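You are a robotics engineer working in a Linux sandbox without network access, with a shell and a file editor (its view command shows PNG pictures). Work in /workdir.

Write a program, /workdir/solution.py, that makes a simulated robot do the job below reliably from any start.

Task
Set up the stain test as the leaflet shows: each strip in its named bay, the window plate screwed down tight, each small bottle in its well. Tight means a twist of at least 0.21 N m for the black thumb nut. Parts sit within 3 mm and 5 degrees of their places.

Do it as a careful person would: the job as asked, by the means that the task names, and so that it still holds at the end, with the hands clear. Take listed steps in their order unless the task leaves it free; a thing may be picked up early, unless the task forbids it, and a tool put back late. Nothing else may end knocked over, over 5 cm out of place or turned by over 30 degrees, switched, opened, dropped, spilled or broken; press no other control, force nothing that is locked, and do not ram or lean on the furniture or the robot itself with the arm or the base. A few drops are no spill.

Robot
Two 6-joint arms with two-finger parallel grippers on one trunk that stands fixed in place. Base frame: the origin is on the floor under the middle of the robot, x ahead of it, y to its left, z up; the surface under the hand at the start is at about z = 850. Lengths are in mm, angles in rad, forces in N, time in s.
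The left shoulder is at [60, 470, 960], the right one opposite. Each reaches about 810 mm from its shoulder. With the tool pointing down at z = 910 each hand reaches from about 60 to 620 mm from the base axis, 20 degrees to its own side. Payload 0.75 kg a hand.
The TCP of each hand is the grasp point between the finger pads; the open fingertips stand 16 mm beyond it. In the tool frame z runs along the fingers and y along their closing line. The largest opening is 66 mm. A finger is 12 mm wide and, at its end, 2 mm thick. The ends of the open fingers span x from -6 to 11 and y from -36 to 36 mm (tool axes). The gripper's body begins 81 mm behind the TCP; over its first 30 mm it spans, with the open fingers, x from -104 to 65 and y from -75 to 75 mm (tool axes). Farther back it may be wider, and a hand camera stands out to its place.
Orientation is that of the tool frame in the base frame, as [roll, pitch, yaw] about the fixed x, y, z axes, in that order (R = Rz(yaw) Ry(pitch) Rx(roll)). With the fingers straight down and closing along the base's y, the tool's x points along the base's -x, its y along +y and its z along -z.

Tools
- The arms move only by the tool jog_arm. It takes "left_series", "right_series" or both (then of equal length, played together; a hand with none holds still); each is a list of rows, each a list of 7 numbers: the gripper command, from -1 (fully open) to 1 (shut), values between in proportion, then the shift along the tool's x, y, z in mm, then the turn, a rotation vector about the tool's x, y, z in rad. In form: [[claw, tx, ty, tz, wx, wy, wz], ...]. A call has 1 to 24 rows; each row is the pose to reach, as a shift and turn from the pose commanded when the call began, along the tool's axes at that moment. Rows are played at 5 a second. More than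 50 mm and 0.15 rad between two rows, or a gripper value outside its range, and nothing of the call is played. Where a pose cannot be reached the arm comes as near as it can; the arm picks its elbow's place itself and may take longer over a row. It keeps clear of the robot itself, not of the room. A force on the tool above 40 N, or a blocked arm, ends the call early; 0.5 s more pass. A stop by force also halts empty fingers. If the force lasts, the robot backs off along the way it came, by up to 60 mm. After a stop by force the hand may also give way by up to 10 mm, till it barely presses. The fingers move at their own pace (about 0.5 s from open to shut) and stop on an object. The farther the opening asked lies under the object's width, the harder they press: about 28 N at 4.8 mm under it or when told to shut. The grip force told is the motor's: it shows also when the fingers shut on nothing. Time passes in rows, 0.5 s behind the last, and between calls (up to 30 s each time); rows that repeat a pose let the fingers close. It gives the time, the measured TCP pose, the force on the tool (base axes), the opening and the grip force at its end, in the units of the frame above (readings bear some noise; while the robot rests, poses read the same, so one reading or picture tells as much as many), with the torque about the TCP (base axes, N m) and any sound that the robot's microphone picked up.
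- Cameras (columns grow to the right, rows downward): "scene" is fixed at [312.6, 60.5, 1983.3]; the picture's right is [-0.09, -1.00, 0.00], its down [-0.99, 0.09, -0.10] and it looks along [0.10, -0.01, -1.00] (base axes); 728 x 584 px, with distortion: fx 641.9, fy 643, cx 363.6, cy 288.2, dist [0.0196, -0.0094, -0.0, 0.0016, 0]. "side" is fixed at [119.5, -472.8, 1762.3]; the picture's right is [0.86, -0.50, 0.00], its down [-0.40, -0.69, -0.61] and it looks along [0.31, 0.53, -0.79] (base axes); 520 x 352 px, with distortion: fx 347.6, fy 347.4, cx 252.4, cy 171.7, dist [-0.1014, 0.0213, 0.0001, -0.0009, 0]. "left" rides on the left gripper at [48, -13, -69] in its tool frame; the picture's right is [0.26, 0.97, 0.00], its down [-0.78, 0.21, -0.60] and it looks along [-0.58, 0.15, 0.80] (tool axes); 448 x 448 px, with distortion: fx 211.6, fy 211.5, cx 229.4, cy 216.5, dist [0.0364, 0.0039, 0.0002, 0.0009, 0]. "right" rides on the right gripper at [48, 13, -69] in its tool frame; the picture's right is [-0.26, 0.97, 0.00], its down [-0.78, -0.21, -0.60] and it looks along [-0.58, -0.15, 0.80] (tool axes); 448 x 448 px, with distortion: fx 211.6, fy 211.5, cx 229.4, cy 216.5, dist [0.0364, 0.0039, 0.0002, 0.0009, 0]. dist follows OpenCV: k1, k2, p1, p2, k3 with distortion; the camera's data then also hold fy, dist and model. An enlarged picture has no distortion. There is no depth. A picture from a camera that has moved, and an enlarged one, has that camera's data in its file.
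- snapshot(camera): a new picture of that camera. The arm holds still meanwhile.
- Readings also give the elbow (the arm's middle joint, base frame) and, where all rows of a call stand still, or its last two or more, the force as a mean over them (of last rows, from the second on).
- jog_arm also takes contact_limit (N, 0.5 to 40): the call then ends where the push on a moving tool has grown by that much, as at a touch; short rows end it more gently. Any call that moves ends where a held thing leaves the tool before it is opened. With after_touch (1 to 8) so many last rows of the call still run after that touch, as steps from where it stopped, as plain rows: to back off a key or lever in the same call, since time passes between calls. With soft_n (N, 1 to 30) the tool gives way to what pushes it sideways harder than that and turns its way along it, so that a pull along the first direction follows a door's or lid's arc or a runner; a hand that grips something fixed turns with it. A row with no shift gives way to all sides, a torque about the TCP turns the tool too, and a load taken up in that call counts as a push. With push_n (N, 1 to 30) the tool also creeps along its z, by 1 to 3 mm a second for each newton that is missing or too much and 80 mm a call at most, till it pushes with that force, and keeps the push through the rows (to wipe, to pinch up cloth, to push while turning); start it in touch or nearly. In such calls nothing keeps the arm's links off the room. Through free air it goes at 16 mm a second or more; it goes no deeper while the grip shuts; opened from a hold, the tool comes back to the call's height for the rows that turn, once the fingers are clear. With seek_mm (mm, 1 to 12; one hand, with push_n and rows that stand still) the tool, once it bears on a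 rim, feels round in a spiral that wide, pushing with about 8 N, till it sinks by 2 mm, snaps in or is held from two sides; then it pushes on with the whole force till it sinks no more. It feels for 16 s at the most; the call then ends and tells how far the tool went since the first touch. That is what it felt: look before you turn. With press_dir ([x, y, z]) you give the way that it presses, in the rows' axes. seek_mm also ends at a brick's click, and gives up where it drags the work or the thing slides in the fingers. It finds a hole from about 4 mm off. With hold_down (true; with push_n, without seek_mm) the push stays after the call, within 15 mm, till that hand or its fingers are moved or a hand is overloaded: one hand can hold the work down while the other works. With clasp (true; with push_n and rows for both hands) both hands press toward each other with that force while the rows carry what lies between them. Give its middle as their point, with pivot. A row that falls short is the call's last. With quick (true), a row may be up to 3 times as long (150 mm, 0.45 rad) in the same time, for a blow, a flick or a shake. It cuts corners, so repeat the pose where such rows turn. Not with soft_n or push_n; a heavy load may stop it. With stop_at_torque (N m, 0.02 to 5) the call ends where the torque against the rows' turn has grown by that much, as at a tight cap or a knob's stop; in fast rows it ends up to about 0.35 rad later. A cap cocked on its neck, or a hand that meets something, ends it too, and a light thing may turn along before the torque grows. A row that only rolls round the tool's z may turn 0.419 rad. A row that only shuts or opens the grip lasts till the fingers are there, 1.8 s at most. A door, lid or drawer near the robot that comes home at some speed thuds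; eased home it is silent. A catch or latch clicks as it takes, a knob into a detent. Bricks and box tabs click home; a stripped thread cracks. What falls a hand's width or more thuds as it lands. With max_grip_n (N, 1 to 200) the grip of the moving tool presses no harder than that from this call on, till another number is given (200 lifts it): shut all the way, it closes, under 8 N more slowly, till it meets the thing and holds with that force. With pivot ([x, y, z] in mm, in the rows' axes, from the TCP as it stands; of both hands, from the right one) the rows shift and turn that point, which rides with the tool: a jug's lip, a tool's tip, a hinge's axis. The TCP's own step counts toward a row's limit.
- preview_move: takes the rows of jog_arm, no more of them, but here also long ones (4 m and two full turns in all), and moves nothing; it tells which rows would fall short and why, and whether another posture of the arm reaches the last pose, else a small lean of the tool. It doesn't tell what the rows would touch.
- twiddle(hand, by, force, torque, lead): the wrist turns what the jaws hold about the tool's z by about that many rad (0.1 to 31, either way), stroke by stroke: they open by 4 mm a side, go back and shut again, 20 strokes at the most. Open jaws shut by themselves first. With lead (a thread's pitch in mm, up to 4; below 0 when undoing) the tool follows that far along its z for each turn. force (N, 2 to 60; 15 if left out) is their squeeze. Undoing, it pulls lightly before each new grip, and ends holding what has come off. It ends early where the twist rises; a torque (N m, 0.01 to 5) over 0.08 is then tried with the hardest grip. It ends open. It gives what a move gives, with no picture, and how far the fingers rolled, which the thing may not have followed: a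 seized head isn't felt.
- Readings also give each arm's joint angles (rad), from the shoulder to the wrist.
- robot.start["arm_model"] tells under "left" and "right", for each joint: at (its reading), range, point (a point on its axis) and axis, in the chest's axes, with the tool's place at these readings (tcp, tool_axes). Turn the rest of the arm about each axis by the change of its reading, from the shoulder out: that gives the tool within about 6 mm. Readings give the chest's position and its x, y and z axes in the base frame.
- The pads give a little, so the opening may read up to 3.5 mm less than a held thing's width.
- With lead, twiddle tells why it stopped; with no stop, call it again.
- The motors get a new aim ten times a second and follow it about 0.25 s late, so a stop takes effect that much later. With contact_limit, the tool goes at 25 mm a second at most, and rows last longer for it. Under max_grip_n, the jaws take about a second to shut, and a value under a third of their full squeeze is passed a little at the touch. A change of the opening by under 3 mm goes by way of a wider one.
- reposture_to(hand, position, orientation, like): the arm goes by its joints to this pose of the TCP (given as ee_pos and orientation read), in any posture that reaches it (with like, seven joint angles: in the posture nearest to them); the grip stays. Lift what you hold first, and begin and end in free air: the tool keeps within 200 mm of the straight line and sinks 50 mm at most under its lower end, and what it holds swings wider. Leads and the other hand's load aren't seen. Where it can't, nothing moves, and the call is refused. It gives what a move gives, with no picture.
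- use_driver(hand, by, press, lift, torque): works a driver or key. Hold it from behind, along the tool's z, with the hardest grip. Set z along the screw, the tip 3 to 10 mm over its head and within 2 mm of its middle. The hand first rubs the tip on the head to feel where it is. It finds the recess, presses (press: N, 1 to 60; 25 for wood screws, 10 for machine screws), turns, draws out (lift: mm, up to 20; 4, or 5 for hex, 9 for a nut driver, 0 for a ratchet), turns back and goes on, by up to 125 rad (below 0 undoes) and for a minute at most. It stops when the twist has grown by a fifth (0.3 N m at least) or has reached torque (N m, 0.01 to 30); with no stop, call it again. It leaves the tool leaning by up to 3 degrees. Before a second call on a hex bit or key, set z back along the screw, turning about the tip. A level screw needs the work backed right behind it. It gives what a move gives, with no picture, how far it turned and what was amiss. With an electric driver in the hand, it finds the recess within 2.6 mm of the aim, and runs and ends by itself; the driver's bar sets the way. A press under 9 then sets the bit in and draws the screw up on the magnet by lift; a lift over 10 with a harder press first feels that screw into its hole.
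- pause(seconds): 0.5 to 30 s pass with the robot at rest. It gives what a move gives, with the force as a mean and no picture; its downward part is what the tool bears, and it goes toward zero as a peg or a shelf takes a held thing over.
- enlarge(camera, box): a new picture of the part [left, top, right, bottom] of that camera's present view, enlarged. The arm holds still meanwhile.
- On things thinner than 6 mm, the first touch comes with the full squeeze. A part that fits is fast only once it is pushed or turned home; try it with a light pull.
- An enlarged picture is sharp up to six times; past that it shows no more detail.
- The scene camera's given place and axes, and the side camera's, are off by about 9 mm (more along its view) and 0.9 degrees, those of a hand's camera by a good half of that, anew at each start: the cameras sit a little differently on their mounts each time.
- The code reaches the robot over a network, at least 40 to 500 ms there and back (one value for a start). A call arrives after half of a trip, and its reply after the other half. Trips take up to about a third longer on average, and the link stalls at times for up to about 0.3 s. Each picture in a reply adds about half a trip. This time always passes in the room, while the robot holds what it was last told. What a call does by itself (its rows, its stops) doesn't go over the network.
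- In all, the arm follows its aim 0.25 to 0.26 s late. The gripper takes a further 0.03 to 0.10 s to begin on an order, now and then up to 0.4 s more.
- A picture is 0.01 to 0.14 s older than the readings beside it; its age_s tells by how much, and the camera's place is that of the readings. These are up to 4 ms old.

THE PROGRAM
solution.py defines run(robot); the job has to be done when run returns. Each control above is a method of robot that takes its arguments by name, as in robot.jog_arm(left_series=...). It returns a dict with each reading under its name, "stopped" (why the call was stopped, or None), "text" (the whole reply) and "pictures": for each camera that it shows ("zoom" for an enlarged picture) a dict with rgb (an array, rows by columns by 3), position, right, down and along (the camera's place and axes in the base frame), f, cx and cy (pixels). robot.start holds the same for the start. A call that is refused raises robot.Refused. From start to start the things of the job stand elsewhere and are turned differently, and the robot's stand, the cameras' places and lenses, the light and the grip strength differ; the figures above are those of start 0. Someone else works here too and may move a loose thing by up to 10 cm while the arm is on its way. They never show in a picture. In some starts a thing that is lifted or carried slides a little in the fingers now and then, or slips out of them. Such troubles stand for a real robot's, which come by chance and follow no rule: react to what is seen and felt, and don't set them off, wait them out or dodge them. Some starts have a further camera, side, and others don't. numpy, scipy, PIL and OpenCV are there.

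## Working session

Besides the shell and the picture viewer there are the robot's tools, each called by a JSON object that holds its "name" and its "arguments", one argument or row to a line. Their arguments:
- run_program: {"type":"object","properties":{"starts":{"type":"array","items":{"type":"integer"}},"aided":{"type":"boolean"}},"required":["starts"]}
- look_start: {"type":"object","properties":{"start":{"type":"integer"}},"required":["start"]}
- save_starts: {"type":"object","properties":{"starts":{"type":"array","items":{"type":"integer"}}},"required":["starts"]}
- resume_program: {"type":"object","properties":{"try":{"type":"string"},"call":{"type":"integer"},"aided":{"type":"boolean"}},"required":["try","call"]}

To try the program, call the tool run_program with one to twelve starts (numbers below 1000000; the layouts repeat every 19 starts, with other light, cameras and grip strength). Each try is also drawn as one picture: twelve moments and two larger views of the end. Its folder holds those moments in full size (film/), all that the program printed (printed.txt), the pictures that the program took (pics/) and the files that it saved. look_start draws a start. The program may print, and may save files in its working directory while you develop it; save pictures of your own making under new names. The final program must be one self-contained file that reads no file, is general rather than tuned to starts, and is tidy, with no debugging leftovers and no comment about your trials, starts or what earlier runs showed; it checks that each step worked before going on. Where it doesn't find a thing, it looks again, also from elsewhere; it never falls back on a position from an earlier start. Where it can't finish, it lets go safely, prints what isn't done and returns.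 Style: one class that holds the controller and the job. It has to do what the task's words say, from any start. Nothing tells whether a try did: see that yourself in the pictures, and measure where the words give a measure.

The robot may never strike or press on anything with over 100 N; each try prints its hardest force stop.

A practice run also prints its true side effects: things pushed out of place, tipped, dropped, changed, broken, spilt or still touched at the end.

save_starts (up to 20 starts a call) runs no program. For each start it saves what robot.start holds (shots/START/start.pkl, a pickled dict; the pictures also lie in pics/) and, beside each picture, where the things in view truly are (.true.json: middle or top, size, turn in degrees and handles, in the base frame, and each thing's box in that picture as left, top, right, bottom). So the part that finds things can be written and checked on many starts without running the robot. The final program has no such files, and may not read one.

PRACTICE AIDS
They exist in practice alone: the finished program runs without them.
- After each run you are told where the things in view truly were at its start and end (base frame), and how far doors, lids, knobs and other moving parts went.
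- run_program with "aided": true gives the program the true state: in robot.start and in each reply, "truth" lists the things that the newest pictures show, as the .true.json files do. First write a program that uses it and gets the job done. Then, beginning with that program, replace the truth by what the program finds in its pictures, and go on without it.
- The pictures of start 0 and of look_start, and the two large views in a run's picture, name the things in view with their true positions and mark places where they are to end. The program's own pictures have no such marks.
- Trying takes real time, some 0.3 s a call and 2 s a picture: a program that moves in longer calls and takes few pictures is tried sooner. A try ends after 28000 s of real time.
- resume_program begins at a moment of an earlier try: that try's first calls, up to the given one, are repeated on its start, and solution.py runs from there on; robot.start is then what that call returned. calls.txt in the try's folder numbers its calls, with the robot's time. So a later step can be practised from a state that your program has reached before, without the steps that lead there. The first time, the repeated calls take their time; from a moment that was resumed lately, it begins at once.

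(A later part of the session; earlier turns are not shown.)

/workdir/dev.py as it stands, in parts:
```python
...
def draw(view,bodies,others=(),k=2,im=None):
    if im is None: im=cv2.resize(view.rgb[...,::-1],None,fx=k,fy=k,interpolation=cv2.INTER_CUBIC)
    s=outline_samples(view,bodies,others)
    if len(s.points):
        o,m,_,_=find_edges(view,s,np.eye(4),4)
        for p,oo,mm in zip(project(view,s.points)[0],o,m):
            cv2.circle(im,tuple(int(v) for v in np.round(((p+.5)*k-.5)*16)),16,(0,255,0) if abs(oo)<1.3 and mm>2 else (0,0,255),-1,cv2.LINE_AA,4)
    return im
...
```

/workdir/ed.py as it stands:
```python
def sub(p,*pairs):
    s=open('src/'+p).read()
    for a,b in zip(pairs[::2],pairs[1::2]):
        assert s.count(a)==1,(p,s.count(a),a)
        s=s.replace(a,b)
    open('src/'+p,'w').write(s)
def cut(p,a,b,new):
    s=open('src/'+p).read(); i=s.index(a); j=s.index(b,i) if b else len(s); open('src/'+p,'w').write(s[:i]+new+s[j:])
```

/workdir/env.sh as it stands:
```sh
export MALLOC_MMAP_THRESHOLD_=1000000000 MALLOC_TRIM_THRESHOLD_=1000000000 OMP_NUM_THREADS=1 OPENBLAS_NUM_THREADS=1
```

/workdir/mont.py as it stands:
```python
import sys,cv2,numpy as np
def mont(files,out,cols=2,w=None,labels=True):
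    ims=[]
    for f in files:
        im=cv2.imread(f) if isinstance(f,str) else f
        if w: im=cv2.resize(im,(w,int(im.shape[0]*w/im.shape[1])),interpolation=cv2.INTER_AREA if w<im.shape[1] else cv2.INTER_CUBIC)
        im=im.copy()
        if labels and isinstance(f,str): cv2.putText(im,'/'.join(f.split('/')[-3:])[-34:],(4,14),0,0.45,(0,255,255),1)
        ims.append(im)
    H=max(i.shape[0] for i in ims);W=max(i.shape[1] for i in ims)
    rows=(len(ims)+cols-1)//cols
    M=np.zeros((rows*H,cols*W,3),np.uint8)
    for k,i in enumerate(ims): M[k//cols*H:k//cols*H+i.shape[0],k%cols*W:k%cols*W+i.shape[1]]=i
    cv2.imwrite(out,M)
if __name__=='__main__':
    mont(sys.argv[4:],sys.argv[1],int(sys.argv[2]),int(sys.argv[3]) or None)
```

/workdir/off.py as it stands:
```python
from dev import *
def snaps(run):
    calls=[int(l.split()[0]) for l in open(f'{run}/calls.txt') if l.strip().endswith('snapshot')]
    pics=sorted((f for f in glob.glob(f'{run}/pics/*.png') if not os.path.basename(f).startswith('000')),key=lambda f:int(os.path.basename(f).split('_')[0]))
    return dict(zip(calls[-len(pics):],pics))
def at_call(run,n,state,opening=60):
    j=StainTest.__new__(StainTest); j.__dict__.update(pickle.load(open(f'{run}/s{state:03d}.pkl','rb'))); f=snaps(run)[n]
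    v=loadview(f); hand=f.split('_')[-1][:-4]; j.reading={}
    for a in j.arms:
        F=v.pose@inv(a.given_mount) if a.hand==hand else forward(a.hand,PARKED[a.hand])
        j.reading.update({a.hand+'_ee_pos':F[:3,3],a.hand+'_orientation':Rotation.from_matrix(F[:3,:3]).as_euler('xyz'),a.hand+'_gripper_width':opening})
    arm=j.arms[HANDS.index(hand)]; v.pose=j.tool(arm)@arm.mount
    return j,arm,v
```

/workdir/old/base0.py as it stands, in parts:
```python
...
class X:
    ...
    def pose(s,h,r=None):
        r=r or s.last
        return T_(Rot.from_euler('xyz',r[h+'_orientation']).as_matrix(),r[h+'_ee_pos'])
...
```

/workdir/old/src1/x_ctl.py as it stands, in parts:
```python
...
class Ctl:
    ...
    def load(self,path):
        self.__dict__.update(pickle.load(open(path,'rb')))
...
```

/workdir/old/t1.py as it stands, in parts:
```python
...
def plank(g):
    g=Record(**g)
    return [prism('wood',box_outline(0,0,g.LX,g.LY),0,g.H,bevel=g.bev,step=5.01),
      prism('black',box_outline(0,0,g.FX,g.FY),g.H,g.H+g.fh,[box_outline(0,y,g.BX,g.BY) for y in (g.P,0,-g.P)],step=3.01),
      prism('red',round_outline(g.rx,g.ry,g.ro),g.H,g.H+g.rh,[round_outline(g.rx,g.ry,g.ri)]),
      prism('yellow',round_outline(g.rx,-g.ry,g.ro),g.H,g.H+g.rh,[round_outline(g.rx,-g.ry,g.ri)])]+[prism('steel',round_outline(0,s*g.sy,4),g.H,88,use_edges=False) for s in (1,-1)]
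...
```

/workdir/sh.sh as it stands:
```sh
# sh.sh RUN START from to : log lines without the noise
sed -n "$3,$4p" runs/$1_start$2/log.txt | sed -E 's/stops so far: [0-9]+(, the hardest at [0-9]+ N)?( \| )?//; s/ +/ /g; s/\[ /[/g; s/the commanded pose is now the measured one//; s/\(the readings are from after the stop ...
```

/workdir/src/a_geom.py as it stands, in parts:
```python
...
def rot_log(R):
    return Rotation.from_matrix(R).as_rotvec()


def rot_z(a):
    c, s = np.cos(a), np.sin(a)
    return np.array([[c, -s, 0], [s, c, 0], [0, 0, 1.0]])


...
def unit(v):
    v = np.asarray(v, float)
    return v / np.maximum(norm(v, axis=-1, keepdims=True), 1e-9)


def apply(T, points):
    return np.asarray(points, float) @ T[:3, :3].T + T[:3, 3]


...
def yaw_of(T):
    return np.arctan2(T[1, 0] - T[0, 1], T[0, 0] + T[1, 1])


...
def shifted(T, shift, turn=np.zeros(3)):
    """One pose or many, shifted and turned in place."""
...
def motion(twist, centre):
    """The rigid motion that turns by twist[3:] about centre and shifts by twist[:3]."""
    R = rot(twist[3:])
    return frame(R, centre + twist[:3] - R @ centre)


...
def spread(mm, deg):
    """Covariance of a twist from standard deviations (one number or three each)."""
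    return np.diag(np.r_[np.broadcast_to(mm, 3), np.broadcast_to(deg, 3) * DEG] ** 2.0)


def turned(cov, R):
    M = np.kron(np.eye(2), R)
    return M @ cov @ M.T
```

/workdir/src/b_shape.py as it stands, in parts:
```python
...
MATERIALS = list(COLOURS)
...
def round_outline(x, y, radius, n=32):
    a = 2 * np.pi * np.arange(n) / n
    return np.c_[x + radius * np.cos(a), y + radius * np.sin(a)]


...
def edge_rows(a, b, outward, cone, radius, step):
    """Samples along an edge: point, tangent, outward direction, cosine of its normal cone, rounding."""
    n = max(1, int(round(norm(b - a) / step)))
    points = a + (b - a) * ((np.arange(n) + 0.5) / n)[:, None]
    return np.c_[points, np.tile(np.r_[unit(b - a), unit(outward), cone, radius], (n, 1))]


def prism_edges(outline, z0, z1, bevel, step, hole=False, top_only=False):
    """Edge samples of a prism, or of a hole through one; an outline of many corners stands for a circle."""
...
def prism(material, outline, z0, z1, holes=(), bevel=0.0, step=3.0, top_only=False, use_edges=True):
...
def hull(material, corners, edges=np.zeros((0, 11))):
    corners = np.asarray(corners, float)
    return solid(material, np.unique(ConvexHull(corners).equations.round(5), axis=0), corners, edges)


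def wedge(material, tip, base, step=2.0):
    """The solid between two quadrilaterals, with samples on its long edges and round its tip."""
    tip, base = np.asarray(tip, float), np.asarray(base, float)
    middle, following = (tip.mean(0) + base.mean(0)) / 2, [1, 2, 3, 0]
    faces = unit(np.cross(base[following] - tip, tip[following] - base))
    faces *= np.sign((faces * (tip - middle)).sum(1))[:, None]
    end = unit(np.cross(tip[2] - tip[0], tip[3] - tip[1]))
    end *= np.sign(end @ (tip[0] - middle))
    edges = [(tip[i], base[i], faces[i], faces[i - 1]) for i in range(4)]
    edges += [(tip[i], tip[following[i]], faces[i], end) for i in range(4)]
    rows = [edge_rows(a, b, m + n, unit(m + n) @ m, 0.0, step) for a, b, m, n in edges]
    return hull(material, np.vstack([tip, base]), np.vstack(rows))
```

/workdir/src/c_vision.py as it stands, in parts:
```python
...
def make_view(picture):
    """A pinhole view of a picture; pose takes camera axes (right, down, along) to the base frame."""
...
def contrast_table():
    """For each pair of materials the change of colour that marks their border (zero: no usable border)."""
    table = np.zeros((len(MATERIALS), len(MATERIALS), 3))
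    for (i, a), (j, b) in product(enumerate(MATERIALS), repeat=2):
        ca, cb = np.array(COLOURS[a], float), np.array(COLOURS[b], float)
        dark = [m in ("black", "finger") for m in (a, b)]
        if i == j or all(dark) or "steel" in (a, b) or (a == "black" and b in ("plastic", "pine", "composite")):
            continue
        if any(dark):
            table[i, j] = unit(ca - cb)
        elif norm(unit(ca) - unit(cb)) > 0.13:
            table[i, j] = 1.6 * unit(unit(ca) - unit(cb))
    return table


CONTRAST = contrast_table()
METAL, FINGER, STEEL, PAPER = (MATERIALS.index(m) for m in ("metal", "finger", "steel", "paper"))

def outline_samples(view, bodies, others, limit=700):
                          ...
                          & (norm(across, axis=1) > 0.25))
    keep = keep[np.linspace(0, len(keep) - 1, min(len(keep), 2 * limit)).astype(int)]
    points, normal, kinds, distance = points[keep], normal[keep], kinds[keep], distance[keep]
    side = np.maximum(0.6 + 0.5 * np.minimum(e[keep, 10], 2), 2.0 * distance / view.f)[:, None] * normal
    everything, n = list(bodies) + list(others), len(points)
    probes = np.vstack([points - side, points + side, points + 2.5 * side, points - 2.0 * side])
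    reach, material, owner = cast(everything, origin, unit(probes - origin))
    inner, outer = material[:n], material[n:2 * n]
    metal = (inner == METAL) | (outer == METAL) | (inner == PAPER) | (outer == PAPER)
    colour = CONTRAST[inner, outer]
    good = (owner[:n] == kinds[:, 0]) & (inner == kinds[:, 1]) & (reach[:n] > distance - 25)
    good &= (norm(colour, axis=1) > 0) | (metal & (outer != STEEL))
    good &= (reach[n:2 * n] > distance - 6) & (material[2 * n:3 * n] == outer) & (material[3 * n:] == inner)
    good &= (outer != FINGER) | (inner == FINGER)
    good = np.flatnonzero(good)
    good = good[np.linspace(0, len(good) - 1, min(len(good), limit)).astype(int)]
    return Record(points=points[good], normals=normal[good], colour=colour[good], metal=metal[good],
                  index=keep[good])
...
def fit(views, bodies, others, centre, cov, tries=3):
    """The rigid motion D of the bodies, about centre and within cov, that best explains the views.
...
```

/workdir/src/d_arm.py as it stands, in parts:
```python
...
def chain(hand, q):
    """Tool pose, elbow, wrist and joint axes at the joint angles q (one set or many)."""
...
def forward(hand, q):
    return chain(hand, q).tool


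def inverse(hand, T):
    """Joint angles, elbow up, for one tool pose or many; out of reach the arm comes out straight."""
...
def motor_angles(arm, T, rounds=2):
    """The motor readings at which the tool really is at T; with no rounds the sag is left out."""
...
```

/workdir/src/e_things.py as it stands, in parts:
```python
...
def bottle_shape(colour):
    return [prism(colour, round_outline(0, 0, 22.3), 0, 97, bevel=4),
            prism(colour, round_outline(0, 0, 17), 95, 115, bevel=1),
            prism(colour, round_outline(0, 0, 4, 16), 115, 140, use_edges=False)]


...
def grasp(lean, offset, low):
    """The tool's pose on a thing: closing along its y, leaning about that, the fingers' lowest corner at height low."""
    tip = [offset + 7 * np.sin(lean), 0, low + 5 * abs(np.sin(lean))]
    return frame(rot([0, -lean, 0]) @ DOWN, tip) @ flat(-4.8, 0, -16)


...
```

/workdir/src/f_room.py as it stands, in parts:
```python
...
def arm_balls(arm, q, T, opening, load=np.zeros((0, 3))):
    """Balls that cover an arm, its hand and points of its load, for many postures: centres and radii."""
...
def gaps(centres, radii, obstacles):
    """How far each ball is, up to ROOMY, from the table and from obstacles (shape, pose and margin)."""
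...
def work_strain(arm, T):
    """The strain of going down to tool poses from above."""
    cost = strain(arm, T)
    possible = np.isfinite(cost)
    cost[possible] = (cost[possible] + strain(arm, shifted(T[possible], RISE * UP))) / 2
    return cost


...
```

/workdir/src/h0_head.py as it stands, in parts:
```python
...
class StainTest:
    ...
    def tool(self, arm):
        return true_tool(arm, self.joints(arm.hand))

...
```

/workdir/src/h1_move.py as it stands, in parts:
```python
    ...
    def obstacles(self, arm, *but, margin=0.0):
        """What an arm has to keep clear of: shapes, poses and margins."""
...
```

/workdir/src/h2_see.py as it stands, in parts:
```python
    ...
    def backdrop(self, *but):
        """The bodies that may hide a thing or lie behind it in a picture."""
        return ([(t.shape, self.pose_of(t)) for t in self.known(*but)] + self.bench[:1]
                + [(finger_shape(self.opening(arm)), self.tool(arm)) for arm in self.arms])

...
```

```bash
cd /workdir && . ./env.sh && cat > t5.py <<'EOF'
from off import *
for run in sorted(glob.glob('runs/023_start*'))+['runs/022_start9']:
    S=snaps(run); st=sorted(int(os.path.basename(f)[1:-4]) for f in glob.glob(run+'/s*.pkl') if 'sol' not in f); rows=[]
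    for n,f in S.items():
        if not f.endswith('left.png') or n>260: continue
        k=min([s for s in st if s>=n] or st[-1:]); j=Record(**pickle.load(open(f'{run}/s{k:03d}.pkl','rb'))); a=j.arms[0]
        p=json.load(open(f[:-4]+'.json')); p['rgb']=np.zeros((2,2,3),np.uint8); p['dist']=None
        q=inverse('left',make_view(p).pose@inv(a.given_mount)); c=chain('left',q+a.errors[ZEROS]); M=inv(j.plank.pose)@motion(a.errors[FOOT],SHOULDER['left'])
        sh,el,wr=apply(M,[SHOULDER['left'],c.elbow,c.wrist]); d=unit((el-sh)[:2]); e=np.array([-155,497])-sh[:2]
        rows.append((e@[-d[1],d[0]],e@d-norm((el-sh)[:2]),el[2],wr[2],norm((wr-sh)[:2])-e@d,n))
    rows.sort(); print(run[5:],[np.round(r).astype(int).tolist() for r in rows[:2]])
EOF
python t5.py; echo 'lateral, edge beyond elbow, elbow z, wrist z, wrist beyond edge, call'
```

```text
023_start0 [[72, 114, 360, 241, 161, 66], [72, 115, 361, 269, 171, 58]]
023_start1 [[89, 199, 403, 278, 74, 58], [94, 192, 402, 269, 77, 79]]
023_start10 [[61, 216, 406, 215, 15, 119], [65, 245, 412, 259, 13, 123]]
023_start11 [[87, 30, 344, 289, 265, 27], [88, 12, 328, 220, 269, 30]]
023_start15 [[54, 224, 411, 222, 9, 59], [55, 219, 410, 221, 15, 77]]
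023_start2 [[86, 217, 410, 220, 16, 125], [92, 76, 338, 222, 201, 62]]
023_start3 [[123, 148, 385, 289, 137, 33], [125, 119, 369, 218, 141, 36]]
023_start4 [[87, 40, 344, 262, 248, 77], [87, 30, 334, 221, 248, 73]]
023_start5 [[56, -25, 265, 278, 325, 125], [59, -39, 241, 212, 337, 130]]
023_start6 [[65, 18, 322, 200, 256, 30], [65, 29, 334, 240, 255, 34]]
023_start7 [[-101, -297, 417, 291, 539, 41], [-85, -292, 417, 264, 541, 48]]
023_start8 [[91, 84, 375, 289, 204, 26], [91, 60, 360, 221, 206, 29]]
022_start9 [[95, 80, 279, 197, 208, 28], [95, 85, 285, 233, 211, 32]]
lateral, edge beyond elbow, elbow z, wrist z, wrist beyond edge, call
```

```bash
cd /workdir && sh sh.sh 023 10 168 196 | cut -c1-130; echo; grep -n 'window' runs/023_start6/log.txt | grep -E 'PLAN|MISFIT|SEAT' | head -12 | cut -c1-140; grep -E 'Trying|Giving' runs/023_start6/log.txt | cut -c1-90 | uniq -c; echo; grep -hE 'MISFIT window|PLAN window' runs/023_start{1,2,3,4,5,7,11,15}/log.txt | cut -c1-110
```

```text
#235 t362 PLAN window plate right n1 c7.5 lean 30 off -0 to [508.6 -65.7 920. ] 0.1s
#236 t368 swing right 1 miss [1 -4 14 5 -17 6]
#244 t373 see window [-0. 1.7 -0.9 0. -0. 0.1] sh0.91 n185 
#246 t376 settle 2 [0.7 -0.2 -0.5 0.3 -0.1 -0.4] bias [-3 -24 -7 7 -1 -4]
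#247 t377 settle 1 [-1.1 0.2 -0.9 0. -0. -0.1] bias [-1 -25 -4 7 -5 -3]
#255 t382 see window [-1. -0.1 -0.6 0. 0. 0.1] sh0.92 n156 
#256 t384 grip 0 49.7 32.0
#263 t389 load [0.1 0.1 0.4 0.1 -0. 0.1] sh0.94 n152 
#263 t389 PLAN window plate right n1 c8.2 lean 30 off -0 to [508.6 -65.7 920. ] 0.0s
#264 t392 swing right 2 miss [0 9 -13 10 10 -4]
#266 t394 settle 2 [0.6 -0.7 0.6 0. 0.3 -0.1] bias [-3 -27 -16 8 2 -1]
#274 t400 see plank [0.7 -1.2 -0.7 -0.3 -0.2 -0.2] sh1.00 n27 
#274 t400 load [0. 0. 0.1 0. -0. 0. ] sh0.82 n127 
#276 t402 settle 2 [-0.1 0.3 1.8 0.3 -0.5 0.1] bias [-3 -32 -10 8 -5 -5]
#280 t408 see plank [0.8 -0. -0.1 0.1 0.1 0.1] sh0.91 n69 
#280 t408 load [-0. 0.1 0.1 0.1 0. -0.1] sh0.91 n139 
#280 t408 MISFIT window 0.5 7.9 TRUE [1, -1, 78] y-90 t0
#281 t410 grip 60.0 60.0 0.2
#292 t419 see plank [0.3 0.8 0.7 0.1 -0. -0.1] sh0.96 n229 
#292 t419 MISFIT window 2.0 6.6 TRUE [1, -1, 78] y-90 t1
#292 t419 SEAT window plate False [0.4 2. 2.9 1.5 0. -0.4] sh0.71 n134
#293 t424 swing right 1 miss [1 31 8 -7 -1 1]
#294 t424 STATE survey
#294 t424 PLAN window plate None 0.1s
Trying again: no arm can carry the window plate.
#296 t426 STATE survey
#297 t426 STATE survey
#297 t426 PLAN window plate None 0.1s
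Trying again: no arm can carry the window plate.

286:#211 t349  PLAN window plate right n1 c4.2 lean 20 off -0 to [484.1 -63.6 920. ] 0.1s
302:#222 t362  PLAN window plate right n1 c3.0 lean 20 off -0 to [484.1 -63.6 920. ] 0.0s
317:#231 t374  MISFIT window  1.8 7.8 TRUE [-1, -1, 78] y-90 t0
324:#236 t380  MISFIT window  1.1 6.3 TRUE [-1, -1, 78] y-90 t1
325:#236 t380  SEAT window plate False [ 0.3  1.   2.3  1.5 -0.5  0.4] sh0.80 n147
329:#238 t385  PLAN window plate None 0.3s
334:#241 t387  PLAN window plate None 0.3s
339:#244 t390  PLAN window plate None 0.3s
344:#247 t394  PLAN window plate None 0.2s
349:#250 t396  PLAN window plate None 0.3s
354:#253 t399  PLAN window plate None 0.3s
359:#256 t402  PLAN window plate None 0.4s
      1 Trying again: the left arm did not get where it was sent.
      1 Trying again: the left arm was stopped: stopped in row 5 (left hand): the force on the too
      2 Trying again: the left arm was stopped: stopped in row 5 (left hand): the held thing left 
      7 Trying again: no arm can carry the window plate.
      1 Giving up: no arm can carry the window plate.

#180 t330  PLAN window plate right n1 c7.0 lean 30 off -0 to [493.3 -59.1 920. ] 0.1s
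#204 t358  PLAN window plate right n1 c7.1 lean 30 off -0 to [493.3 -59.1 920. ] 0.1s
#225 t386  MISFIT window  0.3 3.2 TRUE [0, -1, 74] y-90 t1
#230 t392  MISFIT window  0.4 -0.5 TRUE [0, -1, 70] y-90 t0
#177 t315  PLAN window plate right n1 c6.6 lean 30 off -0 to [532.7 -54.8 920. ] 0.1s
#208 t355  PLAN window plate right n1 c6.6 lean 30 off -0 to [532.7 -54.8 920. ] 0.2s
#224 t377  PLAN window plate right n1 c5.7 lean 30 off 2 to [532.7 -54.8 920. ] 0.0s
#250 t411  MISFIT window  0.6 3.2 TRUE [0, 0, 73] y-90 t0
#262 t424  MISFIT window  1.0 -0.3 TRUE [0, 0, 70] y-90 t0
#158 t266  PLAN window plate left n1 c8.3 lean 35 off 0 to [503.1  44.6 920. ] 0.1s
#169 t281  PLAN window plate left n1 c5.8 lean 35 off 0 to [503.1  44.6 920. ] 0.0s
#182 t305  MISFIT window  0.9 3.5 TRUE [0, 1, 74] y-90 t0
#187 t311  MISFIT window  1.1 -0.4 TRUE [0, 1, 70] y-90 t0
#169 t287  PLAN window plate right n1 c3.7 lean 20 off -0 to [482.5 -70.7 920. ] 0.1s
#180 t302  PLAN window plate right n1 c3.1 lean 20 off -1 to [482.5 -70.7 920. ] 0.1s
#191 t317  MISFIT window  0.4 2.6 TRUE [0, -1, 73] y-90 t0
#196 t323  MISFIT window  0.9 0.1 TRUE [0, -1, 70] y-90 t0
#187 t363  PLAN window plate right n1 c3.8 lean 20 off -0 to [451.  -53.3 920. ] 0.2s
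#211 t398  PLAN window plate right n1 c3.8 lean 20 off -0 to [451.  -53.3 920. ] 0.1s
#222 t415  PLAN window plate right n1 c4.4 lean 20 off -0 to [451.  -53.3 920. ] 0.0s
#234 t436  MISFIT window  0.5 6.7 TRUE [0, -1, 74] y-90 t2
#239 t443  MISFIT window  0.8 3.4 TRUE [0, -1, 74] y-90 t2
#167 t291  PLAN window plate left n1 c7.8 lean 35 off 0 to [508.9  30.4 920. ] 0.1s
#176 t303  PLAN window plate left n1 c7.4 lean 35 off 1 to [508.9  30.4 920. ] 0.0s
#187 t316  MISFIT window  0.7 6.8 TRUE [0, 0, 74] y-90 t1
#192 t322  MISFIT window  0.6 -0.1 TRUE [0, 0, 70] y-90 t0
#137 t229  PLAN window plate right n1 c6.1 lean 30 off -0 to [459.1  -9.7 920. ] 0.1s
#148 t243  PLAN window plate right n1 c3.4 lean 30 off 0 to [459.1  -9.7 920. ] 0.0s
#159 t260  MISFIT window  1.0 7.4 TRUE [-1, -1, 78] y-90 t0
#164 t266  MISFIT window  0.7 -0.3 TRUE [-1, 0, 70] y-90 t0
#129 t236  PLAN window plate left n1 c2.9 lean 15 off 0 to [456.1  77.1 920. ] 0.2s
#140 t250  PLAN window plate left n1 c1.2 lean 15 off -0 to [456.1  77.1 920. ] 0.0s
#150 t267  MISFIT window  1.2 7.2 TRUE [-1, 1, 78] y-90 t0
#155 t273  MISFIT window  1.3 8.3 TRUE [-1, 1, 78] y-90 t1
#157 t278  PLAN window plate left n1 c3.6 lean 15 off 0 to [456.2  77.  920. ] 0.1s
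#166 t292  PLAN window plate left n1 c2.6 lean 15 off 1 to [456.2  77.  920. ] 0.0s
#178 t308  MISFIT window  1.5 22.8 TRUE [2, 0, 80] y-90 t6
#187 t320  MISFIT window  0.5 3.1 TRUE [0, 1, 73] y-90 t1
#192 t326  MISFIT window  0.7 -0.1 TRUE [0, 1, 70] y-90 t0
```

```bash
cd /workdir && . ./env.sh && cat >> off.py <<'EOF'
def parked(run,state):
    j=StainTest.__new__(StainTest); j.__dict__.update(pickle.load(open(f'{run}/s{state:03d}.pkl','rb'))); j.reading={}
    for a in j.arms:
        F=forward(a.hand,PARKED[a.hand]); j.reading.update({a.hand+'_ee_pos':F[:3,3],a.hand+'_orientation':Rotation.from_matrix(F[:3,:3]).as_euler('xyz'),a.hand+'_gripper_width':60})
    return j
EOF
cat > t5.py <<'EOF'
from off import *
j=parked('runs/023_start10',294); t=j.plate; L=inv(j.plank.pose)@t.pose; print(L[:3,3],rot_log(L[:3,:3]@rot_z(-yaw_of(L)))/DEG)
a=j.arms[1]; T=(t.pose@t.variants[:,None]@t.grasps).reshape(-1,4,4); c=work_strain(a,T); T=T[np.argsort(c)[:3]]
for o in j.obstacles(a,t)+[(t.shape,t.pose,0)]:
    r=gaps(*arm_balls(a,motor_angles(a,T),T,60),[o]); print(MATERIALS[o[0][0].material],r.min(1),end='; ')
EOF
python t5.py; echo; sh sh.sh 023 10 46 58 | cut -c1-130; sh sh.sh 023 7 28 37 | cut -c1-130;  grep -B45 'does not go into' runs/023_start7/log.txt | grep -E 'PLAN|MISFIT|load' | cut -c1-120
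```

```text
[ 1.   -0.48 67.94] [1.47 0.04 0.  ]
paper [40. 40. 40.]; paper [40. 40. 40.]; paper [40. 40. 40.]; paper [40. 40. 40.]; paper [40. 40. 40.]; paper [40. 40. 40.]; wood [18.09 18.09 18.11]; wood [40. 40. 40.]; red [40. 40. 40.]; yellow [40. 40. 40.]; plastic [40. 40. 40.]; pine [-1.91 -1.91 -1.89]; composite [21.16 25.02 23.27]; black [40. 40. 40.]; black [40. 40. 40.]; metal [3. 3. 3.]; 
#47 t96 MISFIT plastic 1.0 3.4 TRUE [0, 74, 56] y90 t6
#50 t98 see plank [-0.2 0.2 0.3 -0. -0. -0.1] sh0.95 n94 
#50 t98 load [-0.4 0. -0. 0. -0.5 0. ] sh0.69 n39 
#51 t100 settle 1 [-0.4 0.1 -0.5 0.3 -0. -0.1] bias [1 -27 -16 5 6 0]
#55 t109 see plank [0.2 -0.1 -0.1 0. 0. 0. ] sh0.92 n36 
#55 t109 load [-1.3 -0.4 1.8 -0.1 -3.6 0.1] sh0.93 n62 
#55 t109 MISFIT plastic 2.0 6.1 TRUE [2, 75, 56] y91 t4
#58 t111 see plank [-0.2 0. -0.1 -0. -0. -0. ] sh0.98 n88 
#58 t111 load [-0. -0.1 0.1 -0. -0. 0. ] sh0.94 n62 
Trying again: the left arm can't reach that far.
#62 t117 PLAN plastic strip left n2 c16.0 lean 26 off 1 to [351. -40.7 872. ] 0.7s
#63 t122 swing left 2 miss [-1 3 0 -8 2 2]
#65 t124 settle 2 [-0.2 -0.2 -2.9 0.3 0.4 -0.3] bias [0 -26 -6 -5 -6 2]
#23 t53 swing right 1 miss [-3 22 -7 2 8 -4]
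#24 t53 STATE survey
#24 t53 PLAN plastic strip left n1 c2.9 lean 10 off -14 to [508.3 105.1 890. ] 0.3s
#26 t61 swing left 1 miss [-4 3 -10 3 5 -7]
#27 t61 see plastic [0.7 1.6 -1. 0.2 -0.1 -0.2] sh0.99 n105 
#28 t62 settle 1 [1.3 -0.1 -0.5 0.2 -0.2 -0.1] bias [-1 -18 -3 4 -2 -2]
#29 t64 settle 1 [-0.5 -0.3 0.5 0.1 0.1 0.3] bias [-3 -18 -5 4 2 -7]
#30 t64 see plastic [-0. -0. -0. -0. 0. 0.] sh0.00 n0 FAIL
Trying again: the plastic strip has gone from between the fingers.
#36 t76 swing left 1 miss [-9 10 1 1 1 -3]
#550 t1007  load [-0.2 -0.4  0.1  0.3 -0.2  0. ] sh0.78 n56 
#559 t1023  PLAN ketchup bottle left n1 c2.5 lean 15 off 0 to [527.  215.1 890. ] 0.4s
#572 t1041  load [-0.  -0.   1.3  0.2  0.1 -0. ] sh0.91 n64 
#572 t1041  PLAN ketchup bottle left n1 c1.1 lean 15 off 0 to [527.  215.1 890. ] 0.2s
#576 t1049  load [-0.3  0.2  0.2 -0.3 -0.7  0. ] sh0.74 n45 
#582 t1056  load [-0.7  0.4  0.2 -2.4 -4.3  0. ] sh0.81 n37 
#582 t1056  MISFIT ketchup 6.1 4.2 TRUE [20, 184, 111] y-100 t0
#585 t1058  load [  0.2  -0.1 -22.8  -0.9  -1.6   0. ] sh0.80 n51 
#594 t1075  load [ 0.5 -0.3 -2.   3.3  5.9 -0. ] sh0.75 n36 
#594 t1075  MISFIT ketchup 1.4 16.1 TRUE [24, 182, 123] y-101 t10
#597 t1078  load [-0.4  0.3 10.7 -1.4 -2.4  0. ] sh0.74 n46 
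#603 t1088  load [-0.3  0.2  0.2 -2.6 -4.6  0. ] sh0.85 n35 
#603 t1088  MISFIT ketchup 5.6 4.5 TRUE [20, 185, 111] y-100 t0
#606 t1091  load [  0.5  -0.2 -23.4  -1.1  -2.   -0. ] sh0.76 n48 
#614 t1102  load [-0.3  0.2  0.2 -1.9 -3.4  0. ] sh0.92 n36 
#614 t1102  MISFIT ketchup 6.2 4.6 TRUE [20, 185, 111] y-99 t0
```

```bash
cd /workdir && rm -f v/a.png && R=runs/023_start7 && python mont.py v/a.png 3 430 $R/d030_plastic.jpg $R/d572_load.jpg $R/d576_load.jpg $R/d582_load.jpg $R/d585_load.jpg $R/d594_load.jpg
```

```text
(no output)
```

View /workdir/v/a.png

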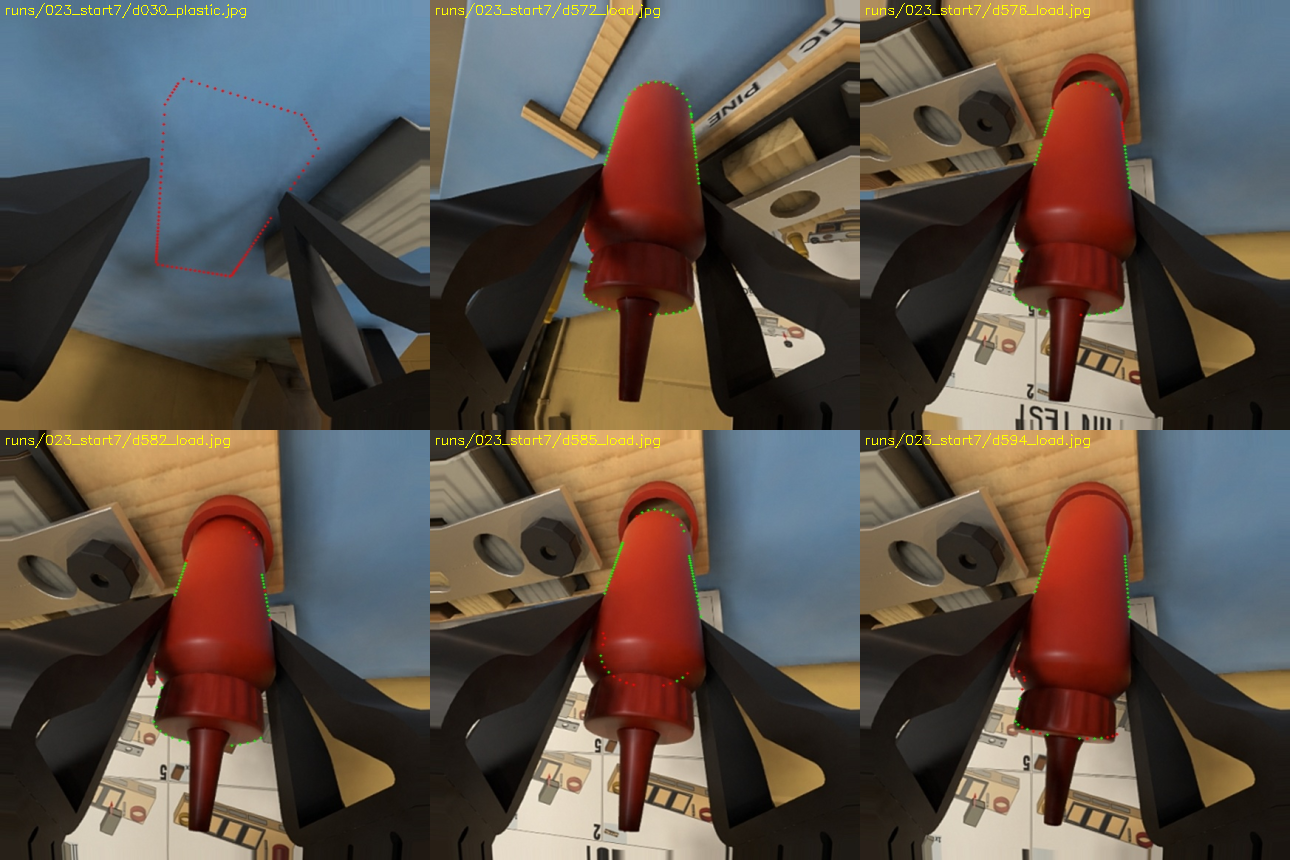

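```bash
cd /workdir && . ./env.sh && cp -r src /workdir/src_023
python - <<'EOF'
from ed import *
sub('c_vision.py','''        if any(dark):
            table[i, j] = unit(ca - cb)
''','''        if any(dark):
            table[i, j] = unit(ca - cb)
        elif a in ("red", "yellow") and b != a:
            table[i, j] = unit(unit(ca) * (unit(ca) @ cb) - cb)
''','''    metal = (inner == METAL) | (outer == METAL) | (inner == PAPER) | (outer == PAPER)
''','''    metal = ((inner == METAL) | (outer == METAL) | (outer == PAPER)) & ~np.isin(inner, BRIGHT)
''','''METAL, FINGER, STEEL, PAPER = (MATERIALS.index(m) for m in ("metal", "finger", "steel", "paper"))''',
'''METAL, FINGER, STEEL, PAPER, *BRIGHT = (MATERIALS.index(m) for m in ("metal", "finger", "steel", "paper", "red", "yellow"))''')
sub('e_things.py','''    return [prism(colour, round_outline(0, 0, 22.3), 0, 97, bevel=4),
            prism(colour, round_outline(0, 0, 17), 95, 115, bevel=1),
            prism(colour, round_outline(0, 0, 4, 16), 115, 140, use_edges=False)]''','''    return [prism(colour, round_outline(0, 0, 22.3), 0, 97, bevel=4),
            prism(colour, round_outline(0, 0, 17), 95, 115, bevel=1), cone(colour, 115, 4.2, 140, 2.2)]''')
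sub('b_shape.py','''def wedge(''','''def cone(material, z0, r0, z1, r1, step=2.5):
    """A slim cone, with samples along its sides and across its tip."""
    sides = np.vstack([edge_rows(z0 * UP + 2 * UP, z1 * UP - UP, np.r_[out, 0], 0.7071, 0, step)
                       for out in round_outline(0, 0, 1, 4)])
    sides[:, 10] = np.interp(sides[:, 2], [z0, z1], [r0, r1])
    ends = [np.c_[round_outline(0, 0, r, 12), np.full(12, z)] for z, r in ((z0, r0), (z1, r1))]
    return hull(material, np.vstack(ends), np.vstack([sides, prism_edges(round_outline(0, 0, r1, 16), z1 - 1, z1, 0, step)[::2]]))


def wedge(''')
EOF
cat > t8.py <<'EOF'
from off import *
import sys
def case(run,n,st,k,lean):
    j,arm,v=at_call(run,n,st,44); t=j.bottles[k]; arm.load=t; arm.in_hand=inv(grasp(lean*DEG,0,58)); return j,arm,v,t
fs=[]
for run,n,st,k,lean,dz in [('runs/023_start7',572,None,0,15,0),('runs/023_start7',582,None,0,15,0),('runs/023_start7',585,None,0,15,0),('runs/023_start15',601,590,0,15,-45),('runs/023_start15',605,590,0,15,-45),('runs/023_start7',550,None,0,15,0)]:
    st=st or max(s for s in [int(os.path.basename(f)[1:-4]) for f in glob.glob(run+'/s[0-9]*.pkl')] if s<n)
    j,arm,v,t=case(run,n,st,k,lean); T=j.tool(arm); out=[]; best=None
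    for d in range(8,-60,-8):
        P=shifted(T@arm.in_hand,d*UP)
        r=fit([v],[(t.shape,P)],j.backdrop(t),T[:3,3],turned(spread([2,.15,3],[.15,3,.15]),T[:3,:3]),tries=1)
        out.append('%d:%.2f/%d'%(d+r.twist[2],r.share,r.count))
        if best is None or r.share>best[0].share: best=(r,r.D@P)
    print(n,' '.join(out),best[0].twist[:3],best[0].twist[3:]/DEG)
    cv2.imwrite(f'v/b{n}.png',draw(v,[(t.shape,best[1])],j.backdrop(t))); fs.append(f'v/b{n}.png')
os.system('rm -f v/a.png; python mont.py v/a.png 3 430 '+' '.join(fs))
EOF
python t8.py
```

```text
572 1:0.57/36 -1:0.84/58 -9:0.82/57 -10:0.78/57 -12:0.75/57 -31:0.64/56 -38:0.56/49 -47:0.49/44 -54:0.43/41 [-0.11  0.26 -1.81] [ 0.39  0.16 -0.  ]
582 10:0.56/28 -1:0.82/35 -1:0.82/35 -10:0.60/25 -24:0.52/21 -31:0.55/20 -39:0.47/16 -49:0.35/10 -51:0.36/11 [-0.71  0.44  6.23] [-1.68 -3.16  0.01]
585 8:0.65/40 -1:0.79/51 -9:0.66/43 -10:0.66/43 -21:0.70/44 -29:0.68/43 -38:0.61/32 -49:0.53/24 -51:0.50/23 [-0.73  0.39 -1.69] [-1.45 -2.71  0.  ]
601 7:0.52/33 0:0.52/39 -7:0.55/43 -16:0.63/50 -25:0.67/56 -30:0.68/58 -43:0.94/80 -43:0.95/80 -53:0.80/62 [-2.19 -0.79  4.71] [-0.16 -0.32  0.01]
605 7:0.50/31 -2:0.52/38 -9:0.62/50 -17:0.73/56 -27:0.74/62 -35:0.73/63 -43:0.83/74 -44:0.80/70 -54:0.77/67 [ 0.31 -0.05 -3.43] [-2.6   1.31 -0.03]
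550 0:0.72/49 1:0.73/51 -5:0.70/51 -11:0.70/50 -24:0.57/47 -27:0.57/47 -39:0.54/46 -46:0.46/40 -55:0.31/29 [-1.18 -2.18  1.09] [-0.14 -0.01  0.  ]
```

View /workdir/v/a.png

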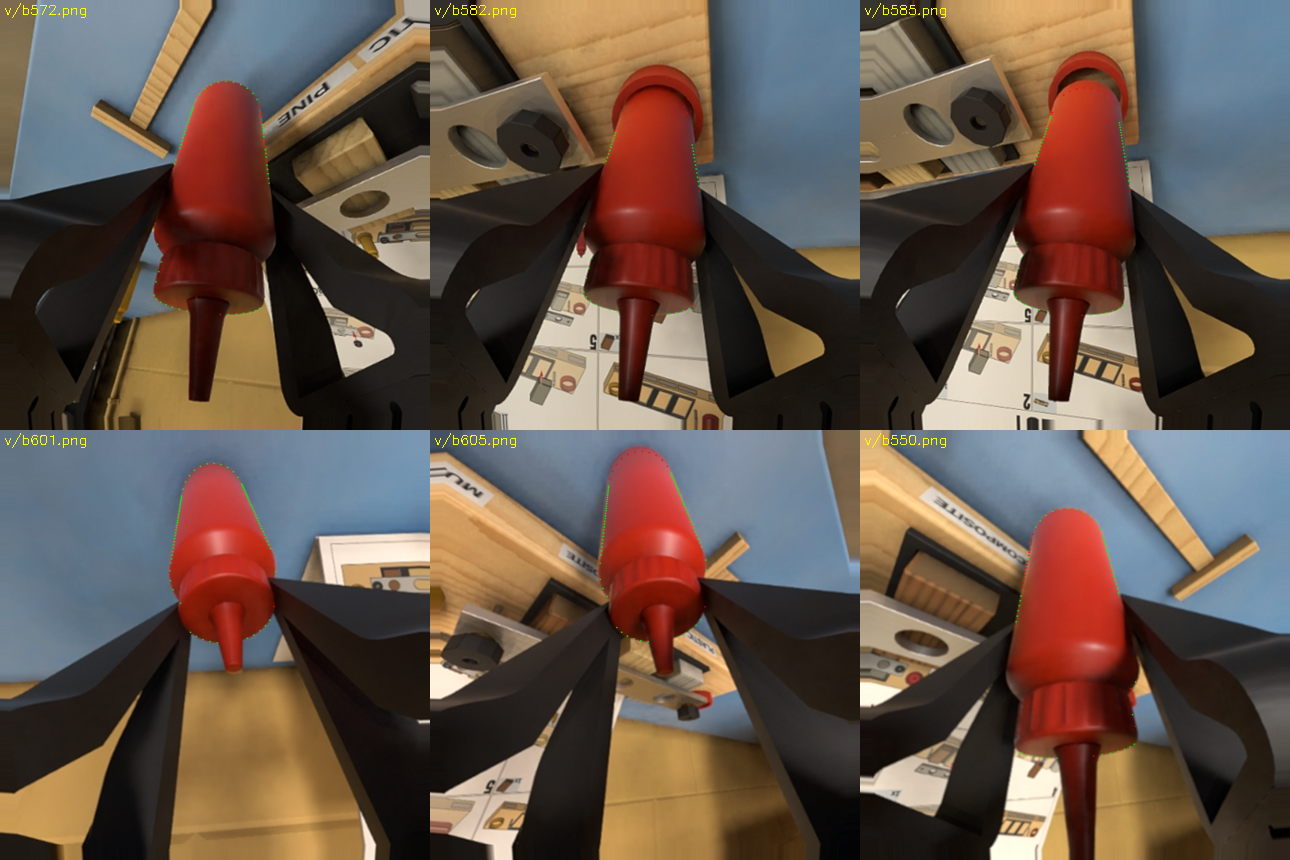

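```bash
cd /workdir && . ./env.sh && sed -i 's/arm.load=t; arm.in_hand/t.shape=bottle_shape("red"); arm.load=t; arm.in_hand/' t8.py && sed -i 's/16,(0,255,0) if/30,(0,255,0) if/' dev.py && python t8.py
```

```text
572 1:0.56/47 -1:0.66/62 -9:0.68/64 -10:0.65/63 -19:0.54/54 -27:0.56/56 -38:0.49/49 -48:0.43/47 -55:0.40/42 [-0.72  1.44 -1.2 ] [-2.15 -1.13  0.  ]
582 11:0.48/25 -1:0.61/39 -1:0.61/39 -1:0.39/31 -27:0.42/25 -27:0.45/26 -33:0.39/22 -46:0.23/16 -52:0.25/12 [-0.28  0.17  6.16] [-1.19 -2.31  0.01]
585 10:0.58/41 -2:0.60/54 -2:0.60/53 -13:0.52/45 -24:0.53/46 -27:0.55/44 -32:0.51/38 -47:0.45/29 -53:0.35/22 [ 0.43 -0.21 -2.07] [-0.08 -0.17 -0.  ]
601 7:0.50/33 0:0.46/39 -10:0.51/52 -15:0.50/50 -25:0.54/56 -31:0.53/56 -43:0.82/84 -43:0.83/85 -46:0.74/78 [-2.24 -0.79  4.72] [-0.14 -0.36  0.01]
605 7:0.45/31 -2:0.43/38 -10:0.48/50 -16:0.59/56 -27:0.61/63 -38:0.69/71 -43:0.74/75 -44:0.73/72 -54:0.69/71 [ 0.19 -0.23 -3.73] [-2.43  1.21 -0.02]
550 1:0.63/53 0:0.62/51 -6:0.56/53 -12:0.54/49 -25:0.54/54 -30:0.54/54 -30:0.53/54 -47:0.38/40 -55:0.25/26 [-1.12 -2.23 -6.9 ] [-0.14  0.03 -0.  ]
```

View /workdir/v/a.png

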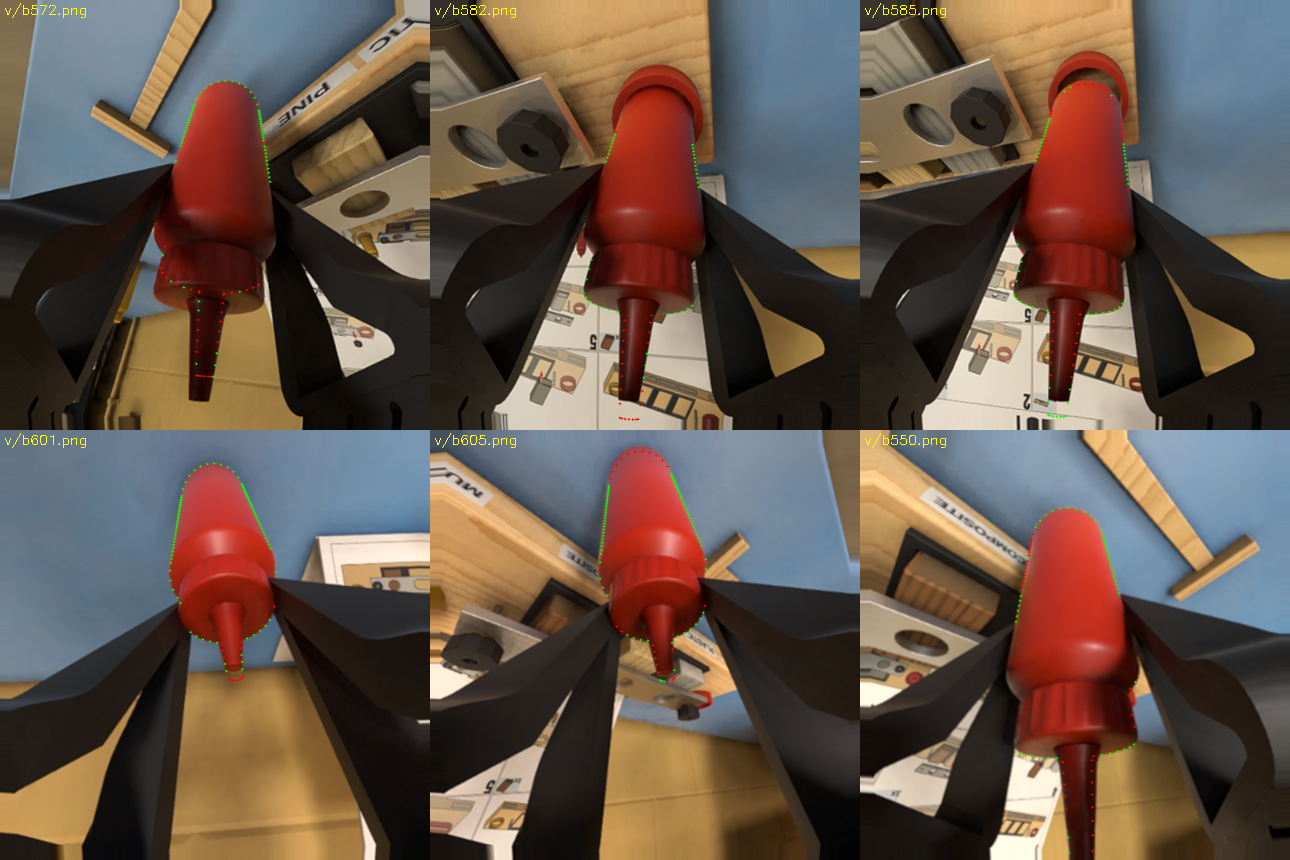

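```bash
cd /workdir && . ./env.sh && cat > t9.py <<'EOF'
from off import *
def shape(p,c='red'): return [prism(c,round_outline(0,0,p[0]),0,p[1],bevel=p[2]),prism(c,round_outline(0,0,p[3]),p[1]-2,p[4],bevel=1),cone(c,p[4],p[5],p[6],p[7])]
C=[]
for run,n,dz,op in [('runs/023_start7',572,0,44),('runs/023_start7',582,-1,44),('runs/023_start15',601,-43,44),('runs/023_start15',597,0,66),('runs/023_start7',550,0,44)]:
    st=max(s for s in [int(os.path.basename(f)[1:-4]) for f in glob.glob(run+'/s[0-9]*.pkl')] if s<n)
    j,arm,v=at_call(run,n,st,op); t=j.bottles[0]; T=j.tool(arm); P=shifted(T@inv(grasp(15*DEG,0,58)),dz*UP); O=j.backdrop(t)
    r=fit([v],[(t.shape,P)],O,T[:3,3],turned(spread([2,1.5,3],[1,3,1]),T[:3,:3])); C.append([v,r.D@P,O,T])
def ev(p,upd=False):
    s=[]
    for c in C:
        v,P,O,T=c; r=fit([v],[(shape(p),P)],O,T[:3,3],turned(spread([1,1,1],[1,1,1]),T[:3,:3]),tries=1); s.append(r.share)
        if upd: c[1]=r.D@P
    return np.array(s)
p=np.array([22.3,97,4,17,115,5.3,138,2.4]); best=ev(p,True).mean()
for step in (1,.5,.25):
    for i in (6,5,7,4,3,1,2,0):
        for sg in (1,-1):
            while True:
                q=p.copy(); q[i]+=sg*step*[.3,2,1.5,.4,1,.5,1.2,.3][i]; e=ev(q).mean()
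                if e>best+.003: p,best=q,e
                else: break
    s=ev(p,True); best=ev(p).mean(); print(p,s)
fs=[]
for i,(v,P,O,T) in enumerate(C[:3]): cv2.imwrite(f'v/b{i}.png',draw(v,[(shape(p),P)],O)); fs.append(f'v/b{i}.png')
os.system('rm -f v/a.png; python mont.py v/a.png 3 430 '+' '.join(fs))
EOF
python t9.py
```

```text
[ 21.7  97.    2.5  17.  115.    5.8 136.8   2.4] [0.92 0.87 0.97 0.88 0.86]
[ 21.7  97.    2.5  16.8 115.    5.8 136.8   2.4] [0.93 0.89 0.97 0.88 0.87]
[ 21.7   97.     2.5   16.8  115.     5.67 136.8    2.4 ] [0.94 0.9  0.97 0.91 0.86]
```

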